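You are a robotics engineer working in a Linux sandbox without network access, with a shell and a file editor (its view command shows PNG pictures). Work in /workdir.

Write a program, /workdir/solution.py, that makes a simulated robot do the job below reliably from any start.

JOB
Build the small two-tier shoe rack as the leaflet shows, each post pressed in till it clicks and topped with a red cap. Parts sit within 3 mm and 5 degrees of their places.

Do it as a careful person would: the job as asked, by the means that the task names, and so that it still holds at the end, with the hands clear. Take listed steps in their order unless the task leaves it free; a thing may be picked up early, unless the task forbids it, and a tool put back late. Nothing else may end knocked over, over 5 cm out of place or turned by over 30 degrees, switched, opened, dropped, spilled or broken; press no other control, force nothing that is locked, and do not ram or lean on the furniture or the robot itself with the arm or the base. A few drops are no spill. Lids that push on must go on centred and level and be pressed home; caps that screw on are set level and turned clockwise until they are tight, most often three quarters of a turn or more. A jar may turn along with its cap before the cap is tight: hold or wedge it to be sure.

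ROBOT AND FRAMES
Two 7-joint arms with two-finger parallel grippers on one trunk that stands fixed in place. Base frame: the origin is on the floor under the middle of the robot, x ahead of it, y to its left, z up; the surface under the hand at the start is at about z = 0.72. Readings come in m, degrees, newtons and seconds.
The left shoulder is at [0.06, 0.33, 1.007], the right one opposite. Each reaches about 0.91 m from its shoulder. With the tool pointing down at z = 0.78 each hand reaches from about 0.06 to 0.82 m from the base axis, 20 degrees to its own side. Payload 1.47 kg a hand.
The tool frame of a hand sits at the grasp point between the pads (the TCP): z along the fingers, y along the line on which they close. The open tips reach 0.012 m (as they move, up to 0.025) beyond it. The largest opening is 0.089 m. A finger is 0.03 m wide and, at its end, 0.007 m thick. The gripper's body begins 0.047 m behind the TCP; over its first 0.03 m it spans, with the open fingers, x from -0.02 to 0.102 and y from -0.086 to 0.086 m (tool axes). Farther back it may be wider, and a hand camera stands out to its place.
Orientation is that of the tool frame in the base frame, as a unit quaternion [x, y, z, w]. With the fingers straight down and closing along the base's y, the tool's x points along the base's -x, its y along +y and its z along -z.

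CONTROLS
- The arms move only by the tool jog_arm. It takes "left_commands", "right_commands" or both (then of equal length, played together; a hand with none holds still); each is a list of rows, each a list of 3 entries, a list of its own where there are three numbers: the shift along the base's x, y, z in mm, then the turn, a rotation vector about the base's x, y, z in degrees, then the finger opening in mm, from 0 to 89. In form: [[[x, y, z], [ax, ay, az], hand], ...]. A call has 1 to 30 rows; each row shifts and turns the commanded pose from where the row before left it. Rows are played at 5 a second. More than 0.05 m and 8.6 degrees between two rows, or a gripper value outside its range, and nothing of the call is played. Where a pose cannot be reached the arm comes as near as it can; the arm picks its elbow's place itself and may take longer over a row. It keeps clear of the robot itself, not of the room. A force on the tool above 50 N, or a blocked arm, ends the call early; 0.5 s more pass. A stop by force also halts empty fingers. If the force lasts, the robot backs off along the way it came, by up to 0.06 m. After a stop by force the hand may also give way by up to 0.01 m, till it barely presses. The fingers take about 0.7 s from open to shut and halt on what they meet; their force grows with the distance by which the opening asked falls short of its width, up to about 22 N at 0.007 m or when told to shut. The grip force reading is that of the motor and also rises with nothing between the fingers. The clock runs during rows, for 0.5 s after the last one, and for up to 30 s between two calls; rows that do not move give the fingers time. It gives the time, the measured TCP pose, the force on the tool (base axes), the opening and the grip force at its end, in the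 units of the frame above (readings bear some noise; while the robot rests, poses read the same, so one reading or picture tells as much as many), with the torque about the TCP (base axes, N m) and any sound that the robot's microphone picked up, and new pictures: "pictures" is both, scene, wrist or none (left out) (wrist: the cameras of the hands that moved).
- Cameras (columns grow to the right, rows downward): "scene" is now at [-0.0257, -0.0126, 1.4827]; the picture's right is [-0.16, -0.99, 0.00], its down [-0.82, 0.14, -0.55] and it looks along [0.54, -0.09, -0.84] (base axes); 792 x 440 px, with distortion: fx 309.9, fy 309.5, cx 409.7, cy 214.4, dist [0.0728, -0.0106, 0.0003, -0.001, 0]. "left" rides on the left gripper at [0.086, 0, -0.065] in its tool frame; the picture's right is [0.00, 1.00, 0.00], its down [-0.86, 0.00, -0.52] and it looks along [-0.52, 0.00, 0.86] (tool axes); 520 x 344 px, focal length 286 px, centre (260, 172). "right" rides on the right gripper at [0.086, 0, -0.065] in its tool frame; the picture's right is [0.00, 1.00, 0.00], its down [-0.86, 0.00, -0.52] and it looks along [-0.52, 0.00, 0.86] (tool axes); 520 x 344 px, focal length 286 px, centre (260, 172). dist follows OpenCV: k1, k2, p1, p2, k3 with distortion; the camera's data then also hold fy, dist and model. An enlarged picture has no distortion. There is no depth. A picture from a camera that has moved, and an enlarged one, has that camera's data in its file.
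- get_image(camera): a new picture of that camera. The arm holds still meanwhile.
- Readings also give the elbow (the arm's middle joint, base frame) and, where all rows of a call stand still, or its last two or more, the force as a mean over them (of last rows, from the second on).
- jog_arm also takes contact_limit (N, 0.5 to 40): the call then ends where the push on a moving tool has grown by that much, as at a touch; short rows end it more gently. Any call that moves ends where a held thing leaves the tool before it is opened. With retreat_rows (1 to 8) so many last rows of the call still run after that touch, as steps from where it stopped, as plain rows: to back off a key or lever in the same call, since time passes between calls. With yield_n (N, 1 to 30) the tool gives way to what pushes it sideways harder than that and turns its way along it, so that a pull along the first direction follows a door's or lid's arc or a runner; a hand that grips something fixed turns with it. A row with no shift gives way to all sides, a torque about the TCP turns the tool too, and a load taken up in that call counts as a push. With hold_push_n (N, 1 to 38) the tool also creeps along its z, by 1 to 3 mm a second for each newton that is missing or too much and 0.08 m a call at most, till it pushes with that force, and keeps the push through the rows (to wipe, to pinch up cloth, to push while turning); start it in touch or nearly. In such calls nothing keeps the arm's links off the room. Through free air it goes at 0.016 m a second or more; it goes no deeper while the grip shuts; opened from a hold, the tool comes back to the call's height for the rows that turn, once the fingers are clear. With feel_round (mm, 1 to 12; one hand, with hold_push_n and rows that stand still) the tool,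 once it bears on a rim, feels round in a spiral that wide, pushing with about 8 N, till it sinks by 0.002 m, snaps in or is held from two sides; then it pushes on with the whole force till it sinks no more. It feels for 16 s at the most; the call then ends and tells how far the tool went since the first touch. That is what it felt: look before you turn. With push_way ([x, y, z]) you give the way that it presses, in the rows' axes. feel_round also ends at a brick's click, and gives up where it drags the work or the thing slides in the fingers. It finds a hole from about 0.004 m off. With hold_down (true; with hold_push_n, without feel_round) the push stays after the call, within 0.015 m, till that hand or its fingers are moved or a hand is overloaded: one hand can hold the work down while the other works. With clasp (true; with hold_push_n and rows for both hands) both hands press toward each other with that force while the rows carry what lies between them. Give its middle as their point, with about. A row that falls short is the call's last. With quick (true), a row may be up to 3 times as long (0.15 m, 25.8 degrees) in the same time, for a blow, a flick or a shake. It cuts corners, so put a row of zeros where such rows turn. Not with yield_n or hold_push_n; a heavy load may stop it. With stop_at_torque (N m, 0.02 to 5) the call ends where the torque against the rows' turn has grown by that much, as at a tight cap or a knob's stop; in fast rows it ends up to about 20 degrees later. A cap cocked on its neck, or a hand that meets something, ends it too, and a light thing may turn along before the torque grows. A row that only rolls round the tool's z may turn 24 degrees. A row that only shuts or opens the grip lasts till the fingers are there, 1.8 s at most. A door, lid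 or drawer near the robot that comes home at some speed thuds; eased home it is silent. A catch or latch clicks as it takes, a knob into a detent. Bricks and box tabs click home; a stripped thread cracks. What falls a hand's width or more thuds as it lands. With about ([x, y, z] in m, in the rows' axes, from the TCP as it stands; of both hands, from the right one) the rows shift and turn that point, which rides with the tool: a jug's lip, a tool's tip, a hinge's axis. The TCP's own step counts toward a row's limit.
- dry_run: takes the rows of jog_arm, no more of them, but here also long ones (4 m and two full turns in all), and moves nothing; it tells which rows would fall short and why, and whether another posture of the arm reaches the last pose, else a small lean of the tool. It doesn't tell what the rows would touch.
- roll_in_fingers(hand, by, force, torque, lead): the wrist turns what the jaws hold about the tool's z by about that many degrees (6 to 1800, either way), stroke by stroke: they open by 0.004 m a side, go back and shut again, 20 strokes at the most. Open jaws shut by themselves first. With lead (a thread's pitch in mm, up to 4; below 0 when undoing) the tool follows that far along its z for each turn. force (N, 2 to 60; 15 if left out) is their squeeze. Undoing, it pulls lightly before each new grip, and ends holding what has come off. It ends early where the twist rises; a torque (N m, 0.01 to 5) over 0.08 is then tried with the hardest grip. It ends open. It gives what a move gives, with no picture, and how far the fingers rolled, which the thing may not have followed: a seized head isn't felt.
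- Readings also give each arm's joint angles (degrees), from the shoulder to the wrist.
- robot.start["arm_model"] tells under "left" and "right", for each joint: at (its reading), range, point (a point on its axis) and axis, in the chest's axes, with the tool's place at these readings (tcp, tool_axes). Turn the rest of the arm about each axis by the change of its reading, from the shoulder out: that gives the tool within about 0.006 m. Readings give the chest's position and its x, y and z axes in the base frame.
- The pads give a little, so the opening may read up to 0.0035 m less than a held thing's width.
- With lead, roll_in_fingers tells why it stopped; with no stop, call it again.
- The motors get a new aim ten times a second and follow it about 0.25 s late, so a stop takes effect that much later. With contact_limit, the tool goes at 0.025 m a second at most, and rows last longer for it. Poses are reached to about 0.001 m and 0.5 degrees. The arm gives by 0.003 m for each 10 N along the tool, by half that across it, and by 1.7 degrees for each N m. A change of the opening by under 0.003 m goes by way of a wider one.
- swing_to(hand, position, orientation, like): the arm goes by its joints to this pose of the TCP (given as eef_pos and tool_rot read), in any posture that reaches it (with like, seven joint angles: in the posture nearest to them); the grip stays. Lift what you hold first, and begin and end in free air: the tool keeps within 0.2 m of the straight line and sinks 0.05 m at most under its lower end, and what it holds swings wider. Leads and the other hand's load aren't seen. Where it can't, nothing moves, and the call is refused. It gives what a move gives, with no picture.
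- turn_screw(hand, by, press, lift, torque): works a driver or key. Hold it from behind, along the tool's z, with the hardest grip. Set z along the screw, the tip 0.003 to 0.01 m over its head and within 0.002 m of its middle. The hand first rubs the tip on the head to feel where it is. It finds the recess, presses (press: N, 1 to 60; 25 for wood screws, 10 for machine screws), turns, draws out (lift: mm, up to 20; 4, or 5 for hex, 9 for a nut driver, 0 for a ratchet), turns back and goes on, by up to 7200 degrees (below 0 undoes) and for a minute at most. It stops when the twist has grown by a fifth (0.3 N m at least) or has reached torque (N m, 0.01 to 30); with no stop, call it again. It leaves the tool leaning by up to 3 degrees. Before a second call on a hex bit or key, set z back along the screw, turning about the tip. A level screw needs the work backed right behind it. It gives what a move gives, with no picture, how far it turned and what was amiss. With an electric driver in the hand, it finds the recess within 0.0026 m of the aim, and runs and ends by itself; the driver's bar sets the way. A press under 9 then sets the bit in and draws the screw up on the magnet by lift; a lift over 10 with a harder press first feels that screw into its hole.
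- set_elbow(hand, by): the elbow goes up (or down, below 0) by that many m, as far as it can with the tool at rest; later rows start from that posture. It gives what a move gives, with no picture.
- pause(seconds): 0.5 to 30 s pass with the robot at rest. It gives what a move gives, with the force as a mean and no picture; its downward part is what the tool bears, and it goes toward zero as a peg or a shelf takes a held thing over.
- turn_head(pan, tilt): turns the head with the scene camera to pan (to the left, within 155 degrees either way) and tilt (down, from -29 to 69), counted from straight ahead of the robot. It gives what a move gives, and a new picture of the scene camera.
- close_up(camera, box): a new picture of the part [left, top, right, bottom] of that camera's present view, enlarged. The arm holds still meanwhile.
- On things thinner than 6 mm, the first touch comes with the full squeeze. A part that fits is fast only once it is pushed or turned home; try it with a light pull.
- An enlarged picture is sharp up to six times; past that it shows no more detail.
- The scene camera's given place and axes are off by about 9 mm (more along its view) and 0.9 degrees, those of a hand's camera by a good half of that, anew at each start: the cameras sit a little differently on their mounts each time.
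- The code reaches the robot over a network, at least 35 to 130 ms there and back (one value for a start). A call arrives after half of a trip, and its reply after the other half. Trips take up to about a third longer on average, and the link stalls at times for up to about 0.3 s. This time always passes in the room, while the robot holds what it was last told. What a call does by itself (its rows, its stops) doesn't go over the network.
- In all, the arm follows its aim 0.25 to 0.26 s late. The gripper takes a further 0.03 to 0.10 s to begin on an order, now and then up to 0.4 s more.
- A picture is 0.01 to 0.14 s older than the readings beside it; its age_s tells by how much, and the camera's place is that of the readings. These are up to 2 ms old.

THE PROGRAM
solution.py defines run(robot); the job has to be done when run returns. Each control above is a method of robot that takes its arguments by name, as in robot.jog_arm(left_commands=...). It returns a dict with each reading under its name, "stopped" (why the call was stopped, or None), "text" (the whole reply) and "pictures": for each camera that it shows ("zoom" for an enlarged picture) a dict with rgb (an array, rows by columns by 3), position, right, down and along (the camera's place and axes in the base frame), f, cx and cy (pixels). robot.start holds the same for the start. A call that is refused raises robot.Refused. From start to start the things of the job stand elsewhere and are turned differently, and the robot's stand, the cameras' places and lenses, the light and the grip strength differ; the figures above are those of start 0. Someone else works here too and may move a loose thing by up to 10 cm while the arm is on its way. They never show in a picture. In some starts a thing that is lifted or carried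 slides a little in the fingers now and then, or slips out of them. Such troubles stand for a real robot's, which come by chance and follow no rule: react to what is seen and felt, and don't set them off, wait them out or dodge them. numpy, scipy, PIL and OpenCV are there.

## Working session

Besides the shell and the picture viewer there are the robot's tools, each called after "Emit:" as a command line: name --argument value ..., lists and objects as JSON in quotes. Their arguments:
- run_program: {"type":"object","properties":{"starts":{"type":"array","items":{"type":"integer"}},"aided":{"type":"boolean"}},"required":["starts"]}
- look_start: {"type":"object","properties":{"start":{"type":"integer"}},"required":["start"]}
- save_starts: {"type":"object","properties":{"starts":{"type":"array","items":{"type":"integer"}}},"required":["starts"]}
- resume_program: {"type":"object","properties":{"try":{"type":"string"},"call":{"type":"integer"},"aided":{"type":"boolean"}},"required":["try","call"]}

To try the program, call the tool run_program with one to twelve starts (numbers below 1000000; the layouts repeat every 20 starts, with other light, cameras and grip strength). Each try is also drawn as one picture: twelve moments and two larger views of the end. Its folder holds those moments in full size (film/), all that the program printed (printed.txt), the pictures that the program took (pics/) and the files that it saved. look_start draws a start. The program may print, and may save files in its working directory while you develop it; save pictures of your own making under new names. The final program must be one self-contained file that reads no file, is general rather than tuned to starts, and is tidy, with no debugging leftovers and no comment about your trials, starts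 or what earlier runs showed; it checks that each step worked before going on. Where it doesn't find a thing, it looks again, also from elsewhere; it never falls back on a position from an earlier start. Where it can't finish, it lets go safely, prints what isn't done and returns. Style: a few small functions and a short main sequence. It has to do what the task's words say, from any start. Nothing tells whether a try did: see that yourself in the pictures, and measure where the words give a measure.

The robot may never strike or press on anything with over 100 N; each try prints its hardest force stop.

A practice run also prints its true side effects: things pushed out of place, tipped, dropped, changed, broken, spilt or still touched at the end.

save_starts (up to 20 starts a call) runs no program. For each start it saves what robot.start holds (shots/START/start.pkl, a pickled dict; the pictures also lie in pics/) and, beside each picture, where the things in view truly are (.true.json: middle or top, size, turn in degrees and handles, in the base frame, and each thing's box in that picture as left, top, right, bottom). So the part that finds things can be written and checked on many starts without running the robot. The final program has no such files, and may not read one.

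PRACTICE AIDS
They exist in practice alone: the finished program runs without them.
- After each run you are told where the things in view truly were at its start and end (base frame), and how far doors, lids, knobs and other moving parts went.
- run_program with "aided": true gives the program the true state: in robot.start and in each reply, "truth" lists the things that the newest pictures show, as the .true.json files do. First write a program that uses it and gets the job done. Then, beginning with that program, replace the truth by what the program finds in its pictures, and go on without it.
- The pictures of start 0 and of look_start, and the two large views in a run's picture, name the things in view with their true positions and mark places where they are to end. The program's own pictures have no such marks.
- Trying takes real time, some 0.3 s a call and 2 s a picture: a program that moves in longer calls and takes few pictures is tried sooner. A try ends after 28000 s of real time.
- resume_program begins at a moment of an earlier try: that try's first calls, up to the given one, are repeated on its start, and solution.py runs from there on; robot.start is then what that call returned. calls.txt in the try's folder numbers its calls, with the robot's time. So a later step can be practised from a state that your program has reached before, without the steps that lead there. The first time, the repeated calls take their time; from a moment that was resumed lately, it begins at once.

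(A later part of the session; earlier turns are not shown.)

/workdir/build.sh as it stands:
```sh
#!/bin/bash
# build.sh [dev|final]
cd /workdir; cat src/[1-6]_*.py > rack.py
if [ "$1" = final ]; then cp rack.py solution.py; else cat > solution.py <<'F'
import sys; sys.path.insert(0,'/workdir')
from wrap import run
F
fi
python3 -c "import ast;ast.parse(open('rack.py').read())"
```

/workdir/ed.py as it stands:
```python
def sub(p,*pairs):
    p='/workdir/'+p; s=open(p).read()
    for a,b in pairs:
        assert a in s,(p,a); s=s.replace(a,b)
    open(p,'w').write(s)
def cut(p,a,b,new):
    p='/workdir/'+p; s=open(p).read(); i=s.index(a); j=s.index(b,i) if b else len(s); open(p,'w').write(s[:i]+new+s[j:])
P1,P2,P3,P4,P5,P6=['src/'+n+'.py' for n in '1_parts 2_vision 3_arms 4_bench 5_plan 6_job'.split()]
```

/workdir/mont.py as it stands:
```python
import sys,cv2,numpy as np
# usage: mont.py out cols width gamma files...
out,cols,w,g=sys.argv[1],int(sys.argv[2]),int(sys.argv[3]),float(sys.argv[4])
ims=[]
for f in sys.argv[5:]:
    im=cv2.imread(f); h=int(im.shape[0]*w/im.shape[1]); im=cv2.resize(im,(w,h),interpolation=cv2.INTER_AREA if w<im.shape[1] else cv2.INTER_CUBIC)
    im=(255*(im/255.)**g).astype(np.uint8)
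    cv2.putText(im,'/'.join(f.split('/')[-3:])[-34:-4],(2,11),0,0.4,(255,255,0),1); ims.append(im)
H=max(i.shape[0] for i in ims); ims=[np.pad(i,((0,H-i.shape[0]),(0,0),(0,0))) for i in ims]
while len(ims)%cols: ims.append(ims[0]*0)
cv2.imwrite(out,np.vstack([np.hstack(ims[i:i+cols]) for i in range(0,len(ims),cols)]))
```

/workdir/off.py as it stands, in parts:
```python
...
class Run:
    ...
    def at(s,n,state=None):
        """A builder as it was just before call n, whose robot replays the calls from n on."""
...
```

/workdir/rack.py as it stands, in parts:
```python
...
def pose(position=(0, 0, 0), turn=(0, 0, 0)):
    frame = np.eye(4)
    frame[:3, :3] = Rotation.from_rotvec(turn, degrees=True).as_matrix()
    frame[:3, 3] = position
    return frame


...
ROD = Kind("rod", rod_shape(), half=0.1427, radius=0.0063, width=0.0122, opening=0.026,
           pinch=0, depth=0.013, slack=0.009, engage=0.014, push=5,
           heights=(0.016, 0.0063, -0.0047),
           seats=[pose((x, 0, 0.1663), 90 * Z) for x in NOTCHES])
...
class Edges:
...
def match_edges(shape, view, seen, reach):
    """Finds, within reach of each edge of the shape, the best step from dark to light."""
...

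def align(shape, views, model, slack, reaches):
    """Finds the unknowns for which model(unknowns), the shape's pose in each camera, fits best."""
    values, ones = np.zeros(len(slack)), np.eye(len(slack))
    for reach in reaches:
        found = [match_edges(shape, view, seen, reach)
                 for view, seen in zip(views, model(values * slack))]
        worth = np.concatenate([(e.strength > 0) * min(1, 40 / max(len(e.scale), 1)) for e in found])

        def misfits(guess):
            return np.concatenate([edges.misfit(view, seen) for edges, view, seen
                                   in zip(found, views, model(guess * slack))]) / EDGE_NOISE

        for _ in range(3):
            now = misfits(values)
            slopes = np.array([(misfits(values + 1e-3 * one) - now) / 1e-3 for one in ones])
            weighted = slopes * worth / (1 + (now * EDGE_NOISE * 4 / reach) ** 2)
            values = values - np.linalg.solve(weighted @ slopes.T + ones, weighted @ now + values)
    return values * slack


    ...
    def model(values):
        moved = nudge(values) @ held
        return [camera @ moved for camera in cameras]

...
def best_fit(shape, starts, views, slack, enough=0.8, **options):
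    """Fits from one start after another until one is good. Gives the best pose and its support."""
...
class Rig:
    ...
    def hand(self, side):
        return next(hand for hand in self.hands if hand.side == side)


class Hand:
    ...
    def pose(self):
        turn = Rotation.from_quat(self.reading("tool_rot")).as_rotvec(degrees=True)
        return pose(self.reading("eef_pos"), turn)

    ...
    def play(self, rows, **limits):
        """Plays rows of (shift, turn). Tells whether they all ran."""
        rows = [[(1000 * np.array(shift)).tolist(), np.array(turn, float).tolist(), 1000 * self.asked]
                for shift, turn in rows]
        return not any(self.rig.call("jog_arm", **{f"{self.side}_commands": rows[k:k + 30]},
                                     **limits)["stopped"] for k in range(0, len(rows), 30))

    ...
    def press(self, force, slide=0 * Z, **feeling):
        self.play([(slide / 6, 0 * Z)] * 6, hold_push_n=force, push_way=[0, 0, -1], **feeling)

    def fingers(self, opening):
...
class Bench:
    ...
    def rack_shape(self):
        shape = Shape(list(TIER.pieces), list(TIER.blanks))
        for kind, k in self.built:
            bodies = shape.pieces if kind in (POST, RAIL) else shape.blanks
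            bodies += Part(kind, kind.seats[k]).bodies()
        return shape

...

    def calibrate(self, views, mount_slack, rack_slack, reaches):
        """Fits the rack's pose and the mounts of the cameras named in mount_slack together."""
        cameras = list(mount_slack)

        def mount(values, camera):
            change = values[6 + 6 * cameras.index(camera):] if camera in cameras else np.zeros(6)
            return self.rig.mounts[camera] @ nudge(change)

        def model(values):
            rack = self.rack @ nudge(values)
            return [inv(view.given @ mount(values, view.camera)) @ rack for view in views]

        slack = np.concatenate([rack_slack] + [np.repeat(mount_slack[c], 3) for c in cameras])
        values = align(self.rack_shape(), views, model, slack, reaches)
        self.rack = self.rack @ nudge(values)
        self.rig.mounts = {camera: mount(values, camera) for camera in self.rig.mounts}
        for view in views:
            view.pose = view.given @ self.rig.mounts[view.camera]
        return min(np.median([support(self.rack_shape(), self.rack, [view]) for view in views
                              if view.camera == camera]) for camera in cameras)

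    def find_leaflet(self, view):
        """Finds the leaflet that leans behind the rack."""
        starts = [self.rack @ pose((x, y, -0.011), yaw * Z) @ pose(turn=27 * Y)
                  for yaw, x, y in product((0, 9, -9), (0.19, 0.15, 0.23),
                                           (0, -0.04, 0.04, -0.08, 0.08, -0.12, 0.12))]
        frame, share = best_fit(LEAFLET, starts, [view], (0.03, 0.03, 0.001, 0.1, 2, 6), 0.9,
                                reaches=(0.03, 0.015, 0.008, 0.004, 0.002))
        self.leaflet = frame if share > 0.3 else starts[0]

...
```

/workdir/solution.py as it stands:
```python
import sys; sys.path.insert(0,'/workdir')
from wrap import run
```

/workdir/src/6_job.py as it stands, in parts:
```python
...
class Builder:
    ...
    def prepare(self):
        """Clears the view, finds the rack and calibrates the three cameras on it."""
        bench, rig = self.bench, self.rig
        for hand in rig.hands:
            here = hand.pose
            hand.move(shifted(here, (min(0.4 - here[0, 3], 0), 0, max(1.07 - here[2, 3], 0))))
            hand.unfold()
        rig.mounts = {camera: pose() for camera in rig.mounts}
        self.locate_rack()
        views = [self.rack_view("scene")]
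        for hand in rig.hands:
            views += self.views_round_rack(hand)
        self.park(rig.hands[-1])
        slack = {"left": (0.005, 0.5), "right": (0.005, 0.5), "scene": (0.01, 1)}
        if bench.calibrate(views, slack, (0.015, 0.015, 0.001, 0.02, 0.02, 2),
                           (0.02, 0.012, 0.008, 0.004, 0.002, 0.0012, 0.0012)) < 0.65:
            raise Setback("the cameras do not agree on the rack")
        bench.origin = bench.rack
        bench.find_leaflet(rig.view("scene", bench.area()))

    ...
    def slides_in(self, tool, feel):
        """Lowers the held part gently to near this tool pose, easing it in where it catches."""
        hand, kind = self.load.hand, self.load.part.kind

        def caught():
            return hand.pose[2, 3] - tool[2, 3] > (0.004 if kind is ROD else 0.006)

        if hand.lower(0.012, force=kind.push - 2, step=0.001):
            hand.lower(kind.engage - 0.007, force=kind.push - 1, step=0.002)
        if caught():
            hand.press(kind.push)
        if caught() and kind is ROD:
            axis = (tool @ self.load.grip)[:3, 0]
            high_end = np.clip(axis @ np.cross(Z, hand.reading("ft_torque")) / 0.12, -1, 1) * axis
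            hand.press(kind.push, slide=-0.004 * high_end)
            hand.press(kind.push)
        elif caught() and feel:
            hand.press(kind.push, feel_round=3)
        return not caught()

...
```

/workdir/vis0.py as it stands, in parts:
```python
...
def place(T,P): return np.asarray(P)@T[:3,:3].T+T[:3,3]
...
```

```bash
cd /workdir; ./lg.sh 015
```

```text
== runs/015_start2
 34 65 cal 0.17 [471.6,-17.1,733.9] [472,-17,734] az-0.3 el0 err[1.6,12.9,2.9] {'l': [5.1,6.0,-1.0],'r': [-6.8,-1.2,-4.3],'s': [-15.9,-3.8,-9.6]}
 34 65 SETBACK the cameras do not agree on the rack
 66 125 cal 0.24 [472.9,-15.9,730.6] [473,-16,731] az-0.3 el0 err[2.9,14.1,-0.4] {'l': [2.8,-9.2,2.0],'r': [-8.4,-7.1,-1.4],'s': [-17.0,-3.1,-6.3]}
 66 125 SETBACK the cameras do not agree on the rack
 98 187 cal 0.15 [470.7,-16.9,735.5] [471,-17,735] az-0.4 el-0 err[0.7,13.1,4.5] {'l': [4.5,4.8,-3.6],'r': [-6.1,-0.0,-6.2],'s': [-16.7,-4.1,-11.5]}
 98 187 SETBACK the cameras do not agree on the rack
130 244 cal 0.09 [473.5,-14.4,733.8] [474,-14,734] az-0.1 el0 err[3.5,15.6,2.8] {'l': [6.0,-1.9,3.7],'r': [-5.0,-7.0,-6.0],'s': [-16.8,-5.1,-8.6]}
130 244 SETBACK the cameras do not agree on the rack
162 304 cal 0.07 [470.8,-16.5,734.1] [471,-17,734] az-0.4 el0 err[0.8,13.5,3.1] {'l': [0.2,-15.9,-6.2],'r': [-2.9,0.3,-5.2],'s': [-17.4,-4.0,-10.2]}
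162 304 SETBACK the cameras do not agree on the rack
194 366 cal 0.19 [471.5,-17.3,734.3] [471,-17,734] az-0.3 el-0 err[1.5,12.7,3.3] {'l': [2.8,2.5,-3.4],'r': [-7.1,-0.5,-4.9],'s': [-15.4,-4.0,-10.1]}
194 366 SETBACK the cameras do not agree on the rack
226 423 cal 0.18 [473.4,-18.6,734.8] [473,-19,735] az0.1 el-0 err[3.4,11.4,3.8] {'l': [7.8,3.5,-4.1],'r': [-3.3,2.1,-5.6],'s': [-11.8,-6.2,-9.4]}
226 423 SETBACK the cameras do not agree on the rack
258 481 cal 0.16 [470.1,-17.4,732.8] [470,-17,733] az0.0 el-0 err[0.1,12.6,1.8] {'l': [7.4,-1.0,-3.9],'r': [-7.1,-1.7,-3.7],'s': [-13.5,-2.3,-9.7]}
258 481 SETBACK the cameras do not agree on the rack
290 540 cal 0.07 [471.1,-14.7,725.0] [471,-15,725] az0.3 el0 err[1.1,15.3,-6.0] {'l': [6.9,-7.3,11.1],'r': [-10.7,2.5,5.1],'s': [-14.1,0.8,-2.8]}
290 540 SETBACK the cameras do not agree on the rack
290 540 END real 791 cpu 31
== runs/015_start3
 36 65 review po0.11
166 230 review ra0.10
180 248 SETBACK a rail has moved
182 251 review ra0.07
183 251 survey scene +rail[493,-197]-1 -rail[460,-255]0 missing [0,0,0,0]
209 290 touch 940.0 5
210 292 pressed on 19.2 {}
221 303 touch 939.5 5
222 304 pressed on 18.5 {}
223 322 pressed on 12.8 {'feel_round': 3}
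266 381 review ro0.26
293 416 touch 907.7 4
350 491 held 0.98 slid [0.3,-0.1,0.6] 0.3 err[0.7,-1.0,-1.8] y-90 yaw90 tilt0 roll-15
398 553 review ro0.68 ro0.68 ro0.68 ro0.57 ca0.00
483 677 held 0.75 1.00 slid [0.8,0.0,-1.0] -0.1 err[1.7,0.6,0.6] yaw180 tilt-12
524 739 touch 947.8 8
525 741 pressed on 10.7 {}
535 755 review ro0.68 ro0.68 ro0.64 ro0.64
535 755 END real 1581 cpu 57
== runs/015_start4
 36 70 review po0.13
174 268 review ra0.00
189 302 SETBACK a rail has moved
192 310 review ra0.04
193 310 survey scene +rail[400,-216]0 -rail[463,-211]0 missing [0,0,0,0]
266 434 review ro0.17
325 518 touch 909.4 4
397 619 review ro0.68 ro0.68 ro0.68 ro0.68 ca0.00
418 650 held 0.50 1.00 slid [-0.4,-0.2,-1.0] -0.0 err[-0.5,0.0,1.8] yaw180 tilt0
423 658 touch 943.1 8
424 660 pressed on 8.2 {}
449 700 follow 0.69 err[0.4,0.0,0.8]
450 700 held 0.17 0.97 slid [0.1,-0.1,-1.4] -0.0 err[0.1,-0.1,2.2] yaw181 tilt0
517 803 held 0.53 0.95 slid [-0.1,-0.2,-0.6] -12.7 err[-0.1,0.7,2.1] t1 yaw180 tilt-24
522 811 touch 953.1 8
523 813 pressed on 9.3 {}
528 816 held 0.76 1.00 slid [0.5,0.2,-0.1] -0.1 err[0.3,0.4,1.7] t5 yaw181 tilt-11
544 838 review ro0.68 ro0.68 ro0.68 ro0.61 ca0.62 ca0.68
544 838 END real 1654 cpu 55
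== runs/015_start9
 36 70 review po0.08
172 264 review ra0.05
178 277 PICK rail 0 right 1.68 [736,-228,741] az1.9 el-0 yaw182 tilt12 via [560,-225,741] az0.0 el-0 look 0.90 err[-0.1,0.2,-0.5] y92
195 310 touch 759.7 3
267 443 review ro0.03
299 485 set True [0.9,0.1,-0.4] F[-0.1,0.2,4.8] conf 0.59 err[0.3,-1.2,0.3] y-90 rack [0.1,-0.6]
331 529 set True [0.5,-0.1,-0.8] F[-2.5,1.4,6.1] conf 0.65 err[0.8,-1.2,0.3] y-90 rack [0.5,-0.6]
356 566 touch 909.0 4
398 622 review ro0.57 ro0.60 ro0.61 ro0.65 ca0.00
531 808 review ro0.57 ro0.57 ro0.57 ro0.65
531 808 END real 1560 cpu 54
```

```bash
cd /workdir && ls runs | tail -4 && cd runs/015_start2 && python3 ../../mont.py ../../m.jpg 3 460 0.8 dbg_034_cal0.jpg dbg_034_cal1.jpg dbg_034_cal2.jpg dbg_034_cal3.jpg dbg_034_cal7.jpg dbg_034_cal8.jpg; head -8 calls.txt
```

```text
015_start2
015_start3
015_start4
015_start9
1 0.8 s jog_arm
2 4.6 s swing_to
3 5.8 s jog_arm
4 9.0 s swing_to
5 10.1 s turn_head
6 10.3 s close_up
7 12.2 s close_up
8 12.5 s close_up
```

View /workdir/m.jpg

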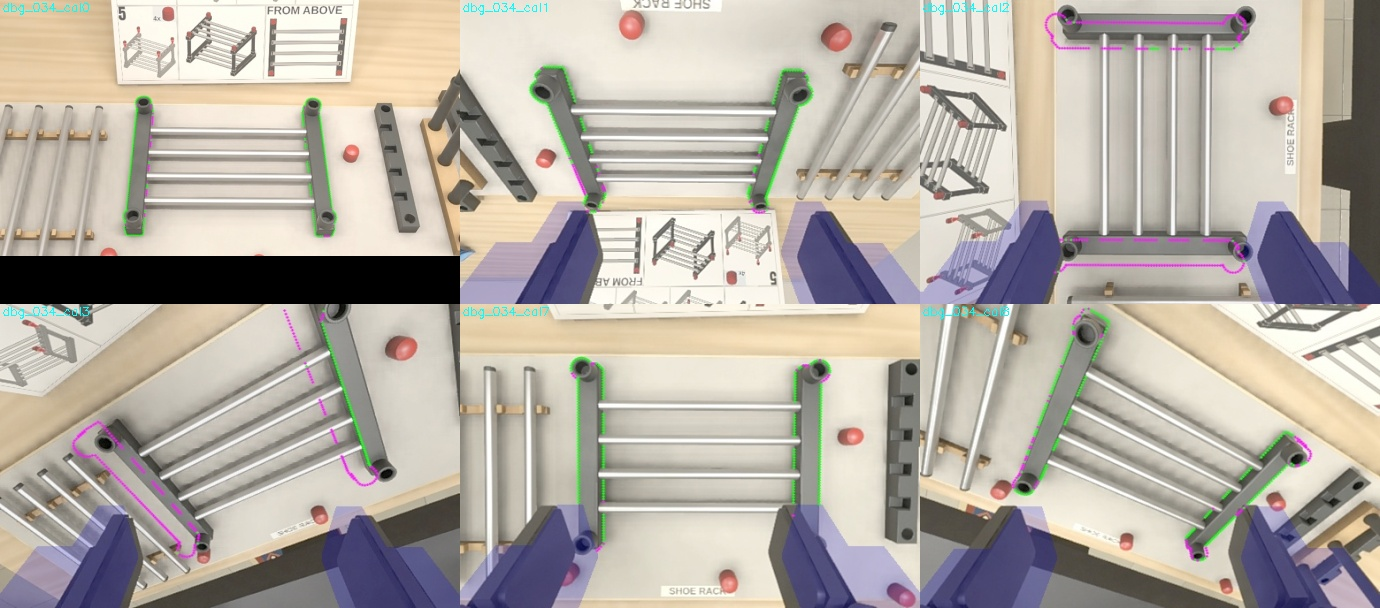

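```bash
cd /workdir && python3 - <<'F'
from ed import *
sub(P2,('''def align(shape, views, model, slack, reaches):
    """Finds the unknowns for which model(unknowns), the shape's pose in each camera, fits best."""
    values, ones = np.zeros(len(slack)), np.eye(len(slack))
    for reach in reaches:
        found = [match_edges(shape, view, seen, reach)
                 for view, seen in zip(views, model(values * slack))]
''','''def align(shape, views, model, slack, reaches, matched=None):
    """Finds the unknowns for which model(unknowns), the shape's pose in each camera, fits best.

    Each round matches edges within its reach; the first uses those given as matched, if any.
    """
    values, ones = np.zeros(len(slack)), np.eye(len(slack))
    for reach in reaches:
        found = matched or [match_edges(shape, view, seen, reach)
                            for view, seen in zip(views, model(values * slack))]
        matched = None
'''))
sub(P4,("def calibrate(self, views, mount_slack, rack_slack, reaches):","def calibrate(self, views, mount_slack, rack_slack, reaches, matched=None):"),
("values = align(self.rack_shape(), views, model, slack, reaches)","values = align(self.rack_shape(), views, model, slack, reaches, matched)"),
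('''    def find_leaflet(self, view):''','''    def rack_edges(self, view):
        """The rack's edges in a view whose camera may be well off its given place."""
        shifts = sorted(product(0.016 * np.arange(-3, 4), repeat=2), key=norm)
        frame, _ = best_fit(self.rack_shape(), [self.rack @ pose((x, y, 0)) for x, y in shifts],
                            [view], (0.01, 0.01, 0.01, 1, 1, 2), 0.7)
        return match_edges(self.rack_shape(), view, inv(view.pose) @ frame, 0.002)

    def find_leaflet(self, view):'''))
sub(P6,("""                           (0.02, 0.012, 0.008, 0.004, 0.002, 0.0012, 0.0012)) < 0.65:""","""                           (0.03, 0.006, 0.004, 0.002, 0.0012, 0.0012),
                           [bench.rack_edges(view) for view in views]) < 0.65:"""))
F
./build.sh dev; cat > t1.py <<'F'
from off import *
import glob
for run in sys.argv[1:]:
    R=Run(run); b=R.at(1); t=time.process_time()
    try: b.prepare()
    except Setback: pass
    print(run,round(time.process_time()-t))
F
python3 t1.py 015_start2 015_start3 015_start4 015_start9 011_start1 011_start5 011_start18 010_start0 2>&1 | grep -v short | cut -c1-190; grep -h " cal " runs/015_start[349]/log.txt runs/011_start{1,5,18}/log.txt runs/010_start0/log.txt | cut -c1-170
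```

```text
 34    0   cal 0.88 [470.8, -30.1, 730.9] [471, -30, 731] az0.4 el0  {'l': [-6.5, -1.4, -0.0], 'r': [6.4, 2.1, -1.2], 's': [0.5, -2.3, -7.7]}
015_start2 5
 34    0   cal 0.93 [470.1, 20.1, 730.3] [470, 20, 730] az0.3 el-0  {'l': [0.4, 1.7, -1.0], 'r': [0.6, 0.3, -3.5], 's': [1.4, 2.6, -5.5]}
015_start3 4
 34    0   cal 0.89 [469.8, 70.0, 731.6] [470, 70, 732] az0.2 el-0  {'l': [-0.1, -3.5, -3.4], 'r': [1.4, 3.9, -8.5], 's': [2.2, 1.2, 1.9]}
015_start4 6
 34    0   cal 0.87 [620.1, 20.3, 730.5] [620, 20, 730] az0.0 el-0  {'l': [-0.1, -0.5, 1.2], 'r': [3.7, 3.6, -7.5], 's': [3.2, -2.8, -6.1]}
015_start9 4
 34    0   cal 0.97 [470.0, 120.5, 730.5] [470, 120, 731] az0.2 el-0  {'l': [0.8, -0.0, -7.7], 'r': [-1.0, -6.1, 3.7], 's': [-1.3, 5.0, 17.4]}
011_start1 6
 34    0   cal 0.89 [519.7, 20.4, 730.7] [520, 20, 731] az0.2 el-0  {'l': [2.3, -4.1, -7.1], 'r': [-4.6, -1.3, 1.7], 's': [1.5, 2.3, -5.6]}
011_start5 5
 34    0   cal 0.93 [520.1, 20.3, 730.0] [520, 20, 730] az-0.1 el-0  {'l': [5.2, -4.3, 10.3], 'r': [1.4, -4.0, 2.2], 's': [-1.3, -0.2, -1.1]}
011_start18 6
 34    0   cal 0.89 [470.1, -30.0, 730.3] [470, -30, 730] az0.4 el-0  {'l': [2.9, -3.1, -5.8], 'r': [5.6, 1.4, -3.2], 's': [-1.6, -7.7, 5.5]}
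010_start0 4
 34   65   cal 0.93 [470.1, 20.1, 730.3] [470, 20, 730] az0.3 el-0 err[0.1, 0.1, -0.7] {'l': [0.4, 1.7, -1.0], 'r': [0.6, 0.3, -3.5], 's': [1.5, 2.7, -5.6]}
 34   70   cal 0.89 [469.8, 70.0, 731.6] [470, 70, 732] az0.2 el-0 err[-0.2, 0.0, 0.6] {'l': [-0.1, -3.5, -3.4], 'r': [1.4, 3.9, -8.5], 's': [2.2, 1.2, 1.9]}
 34   70   cal 0.87 [620.1, 20.3, 730.5] [620, 20, 730] az0.0 el-0 err[0.1, 0.3, -0.5] {'l': [-0.1, -0.5, 1.2], 'r': [3.6, 3.6, -7.5], 's': [3.0, -2.8, -6.1]}
 31   58   cal 0.77 [470.0, 120.5, 730.5] [470, 120, 731] az0.2 el-0 err[0.0, 0.5, -0.5] {'l': [0.8, -0.0, -7.7], 'r': [-1.0, -6.1, 3.7], 's': [-1.4, 5.0, 17.4]}
 31   55   cal 0.85 [519.7, 20.4, 730.7] [520, 20, 731] az0.2 el-0 err[-0.3, 0.4, -0.3] {'l': [2.3, -4.1, -7.1], 'r': [-4.6, -1.3, 1.7], 's': [1.4, 2.4, -5.6]}
 31   56   cal 0.62 [520.1, 20.3, 730.0] [520, 20, 730] az-0.1 el-0 err[0.1, 0.3, -1.0] {'l': [5.2, -4.3, 10.3], 'r': [1.3, -4.0, 2.2], 's': [-1.3, -0.2, -1.0]}
 31   54   cal 0.89 [470.1, -30.0, 730.3] [470, -30, 730] az0.4 el-0 err[0.1, -0.0, -0.7] {'l': [2.8, -3.2, -5.8], 'r': [5.6, 1.4, -3.2], 's': [-1.6, -7.7, 5.5]}
```

```bash
cd /workdir && ./lg.sh 015_start3 186 235; ./lg.sh 015_start4 500 540; python3 - <<'F'
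import pickle,numpy as np
np.set_printoptions(legacy="1.25",suppress=True)
C=pickle.load(open('runs/015_start3/calls.pkl','rb'))
for n in range(205,228):
    c=C[n]; r=c[2]
    if c[0]!='jog_arm': continue
    s=[k for k in c[1] if 'commands' in k][0].split('_')[0]
    a=[(len(v),np.round(np.sum([x[0] for x in v],0),1).tolist()) if 'commands' in k else v for k,v in c[1].items() if k!='push_way']
    print(n,a,r.get(s+'_eef_pos'),r.get(s+'_contact_force'),r.get(s+'_ft_torque'))
F
```

```text
== runs/015_start3
188 261 PICK rail 0 right 1.16 [492,-198,741] az-0.8 el0 yaw179 tilt-0 look 0.95 err[0.2,-0.2,-1.2] y89
199 276 picked last 0.89 0.0258
203 282 held 0.93 0.94 slid [1.4,-0.5,-0.6] 0.1 err[-1.3,0.3,-0.3] y-90 yaw0 tilt-0
209 290 touch 940.0 5
210 292 pressed on 19.2 {}
215 294 held 0.84 0.98 slid [0.2,0.0,0.3] 0.3 err[-1.6,-0.8,-0.6] y-90 yaw0 tilt-0
221 303 touch 939.5 5
222 304 pressed on 18.5 {}
223 322 pressed on 12.8 {'feel_round': 3}
230 329 set True [-0.1,0.7,-0.7] F[-2.1,-2.6,7.8] conf 0.96 err[-0.4,-0.1,-0.7] y-91 rack [-0.2,1.5]
234 338 PICK rail 1 right 0.69 [401,-404,741] az-5.6 el-0 yaw174 tilt-0 look 0.80 err[0.2,-0.0,-0.6] y84
== runs/015_start4
504 782 PICK cap 3 left 2.39 [352,249,743] el90 yaw285 tilt-24 look 0.94 err[-0.4,-0.3,1.3]
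513 797 picked last 0.81 0.0234
517 803 held 0.53 0.95 slid [-0.1,-0.2,-0.6] -12.7 err[-0.1,0.7,2.1] t1 yaw180 tilt-24
522 811 touch 953.1 8
523 813 pressed on 9.3 {}
528 816 held 0.76 1.00 slid [0.5,0.2,-0.1] -0.1 err[0.3,0.4,1.7] t5 yaw181 tilt-11
205 [(2, [0.3, 0.3, -20.8])] [0.4693, 0.1606, 0.9495] [1.0, -0.3, -1.2] [-0.02, 0.0, -0.03]
206 [(1, [0.0, 0.1, -0.7])] [0.4695, 0.1604, 0.948] [0.0, 0.1, -1.0] [0.0, -0.03, 0.01]
207 [(1, [-0.1, 0.2, 0.3])] [0.4694, 0.1615, 0.9485] [0.2, 0.0, -1.0] [0.01, -0.01, -0.03]
208 [(1, [-0.0, -0.6, -0.0])] [0.4695, 0.161, 0.9483] [0.3, -0.7, -0.2] [0.05, 0.02, -0.02]
209 [(13, [0.0, 0.0, -12.0]), 5] [0.4689, 0.1602, 0.94] [-0.1, 0.0, -0.6] [0.01, 0.03, -0.05]
210 [(6, [0.0, 0.0, 0.0]), 7] [0.4691, 0.16, 0.9208] [-0.9, -0.6, -0.6] [-0.02, -0.01, -0.02]
211 [(7, [0.2, 0.7, 48.7])] [0.4696, 0.1616, 0.9692] [-0.5, 1.0, -1.5] [0.03, 0.02, 0.0]
212 [(1, [-0.3, -0.9, 0.3])] [0.4699, 0.1608, 0.97] [0.3, -0.3, -1.0] [-0.02, 0.02, 0.0]
216 [(1, [-0.3, 0.3, -0.3])] [0.4689, 0.1614, 0.9698] [0.3, 0.7, -1.1] [-0.01, 0.01, 0.04]
217 [(2, [0.7, -0.3, -20.9])] [0.4704, 0.1606, 0.949] [0.5, 0.2, -0.5] [-0.01, 0.0, -0.02]
218 [(1, [-0.5, 0.3, -0.1])] [0.4702, 0.1608, 0.949] [-0.1, 0.1, -0.9] [-0.02, 0.0, -0.01]
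219 [(1, [-0.4, 0.2, -0.1])] [0.4702, 0.161, 0.9487] [-0.4, 0.3, -0.7] [0.01, 0.0, 0.0]
220 [(1, [-0.4, 0.0, 0.2])] [0.4692, 0.1606, 0.9487] [0.2, 0.0, -1.1] [0.01, 0.01, 0.0]
221 [(13, [0.0, 0.0, -12.0]), 5] [0.4692, 0.1607, 0.9395] [-0.5, -0.2, -0.9] [-0.01, 0.05, -0.03]
222 [(6, [0.0, 0.0, 0.0]), 7] [0.4692, 0.1604, 0.921] [1.0, 0.2, -1.0] [-0.01, -0.02, -0.03]
223 [(6, [0.0, 0.0, 0.0]), 7, 3] [0.4694, 0.1619, 0.9082] [-2.2, -2.8, 5.9] [0.04, -0.12, 0.0]
224 [(6, [0.0, 0.0, 0.0]), 7] [0.4695, 0.1618, 0.9082] [-2.1, -2.6, 7.8] [-0.06, 0.09, -0.31]
225 [(1, [0.0, 0.0, 1.7])] [0.4695, 0.1616, 0.9082] [-2.7, -1.5, 4.2] [-0.07, 0.05, -0.3]
226 [(2, [0.0, 0.0, 0.0])] [0.4694, 0.1616, 0.9082] [-0.1, 1.1, -0.1] [0.02, 0.01, 0.02]
227 [(4, [0.2, -0.5, 61.5])] [0.47, 0.1621, 0.966] [-0.1, 0.6, -0.3] [0.0, 0.0, 0.04]
```

```bash
cd /workdir && python3 - <<'F'
from ed import *
sub(P3,("""        self.play([(slide / 6, 0 * Z)] * 6, hold_push_n=force, push_way=[0, 0, -1], **feeling)
""","""        \"\"\"Presses down with this force for a moment. Tells whether the hand sank meanwhile.\"\"\"
        height = self.pose[2, 3]
        self.play([(slide / 6, 0 * Z)] * 6, hold_push_n=force, push_way=[0, 0, -1], **feeling)
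        return self.pose[2, 3] < height - 0.005
"""))
sub(P6,("""        if caught():
            hand.press(kind.push)
        if caught() and kind is ROD:""","""        sinking = True
        while caught() and sinking:
            sinking = hand.press(kind.push)
        if caught() and kind is ROD:"""))
F
./build.sh dev
```

```text
(no output)
```

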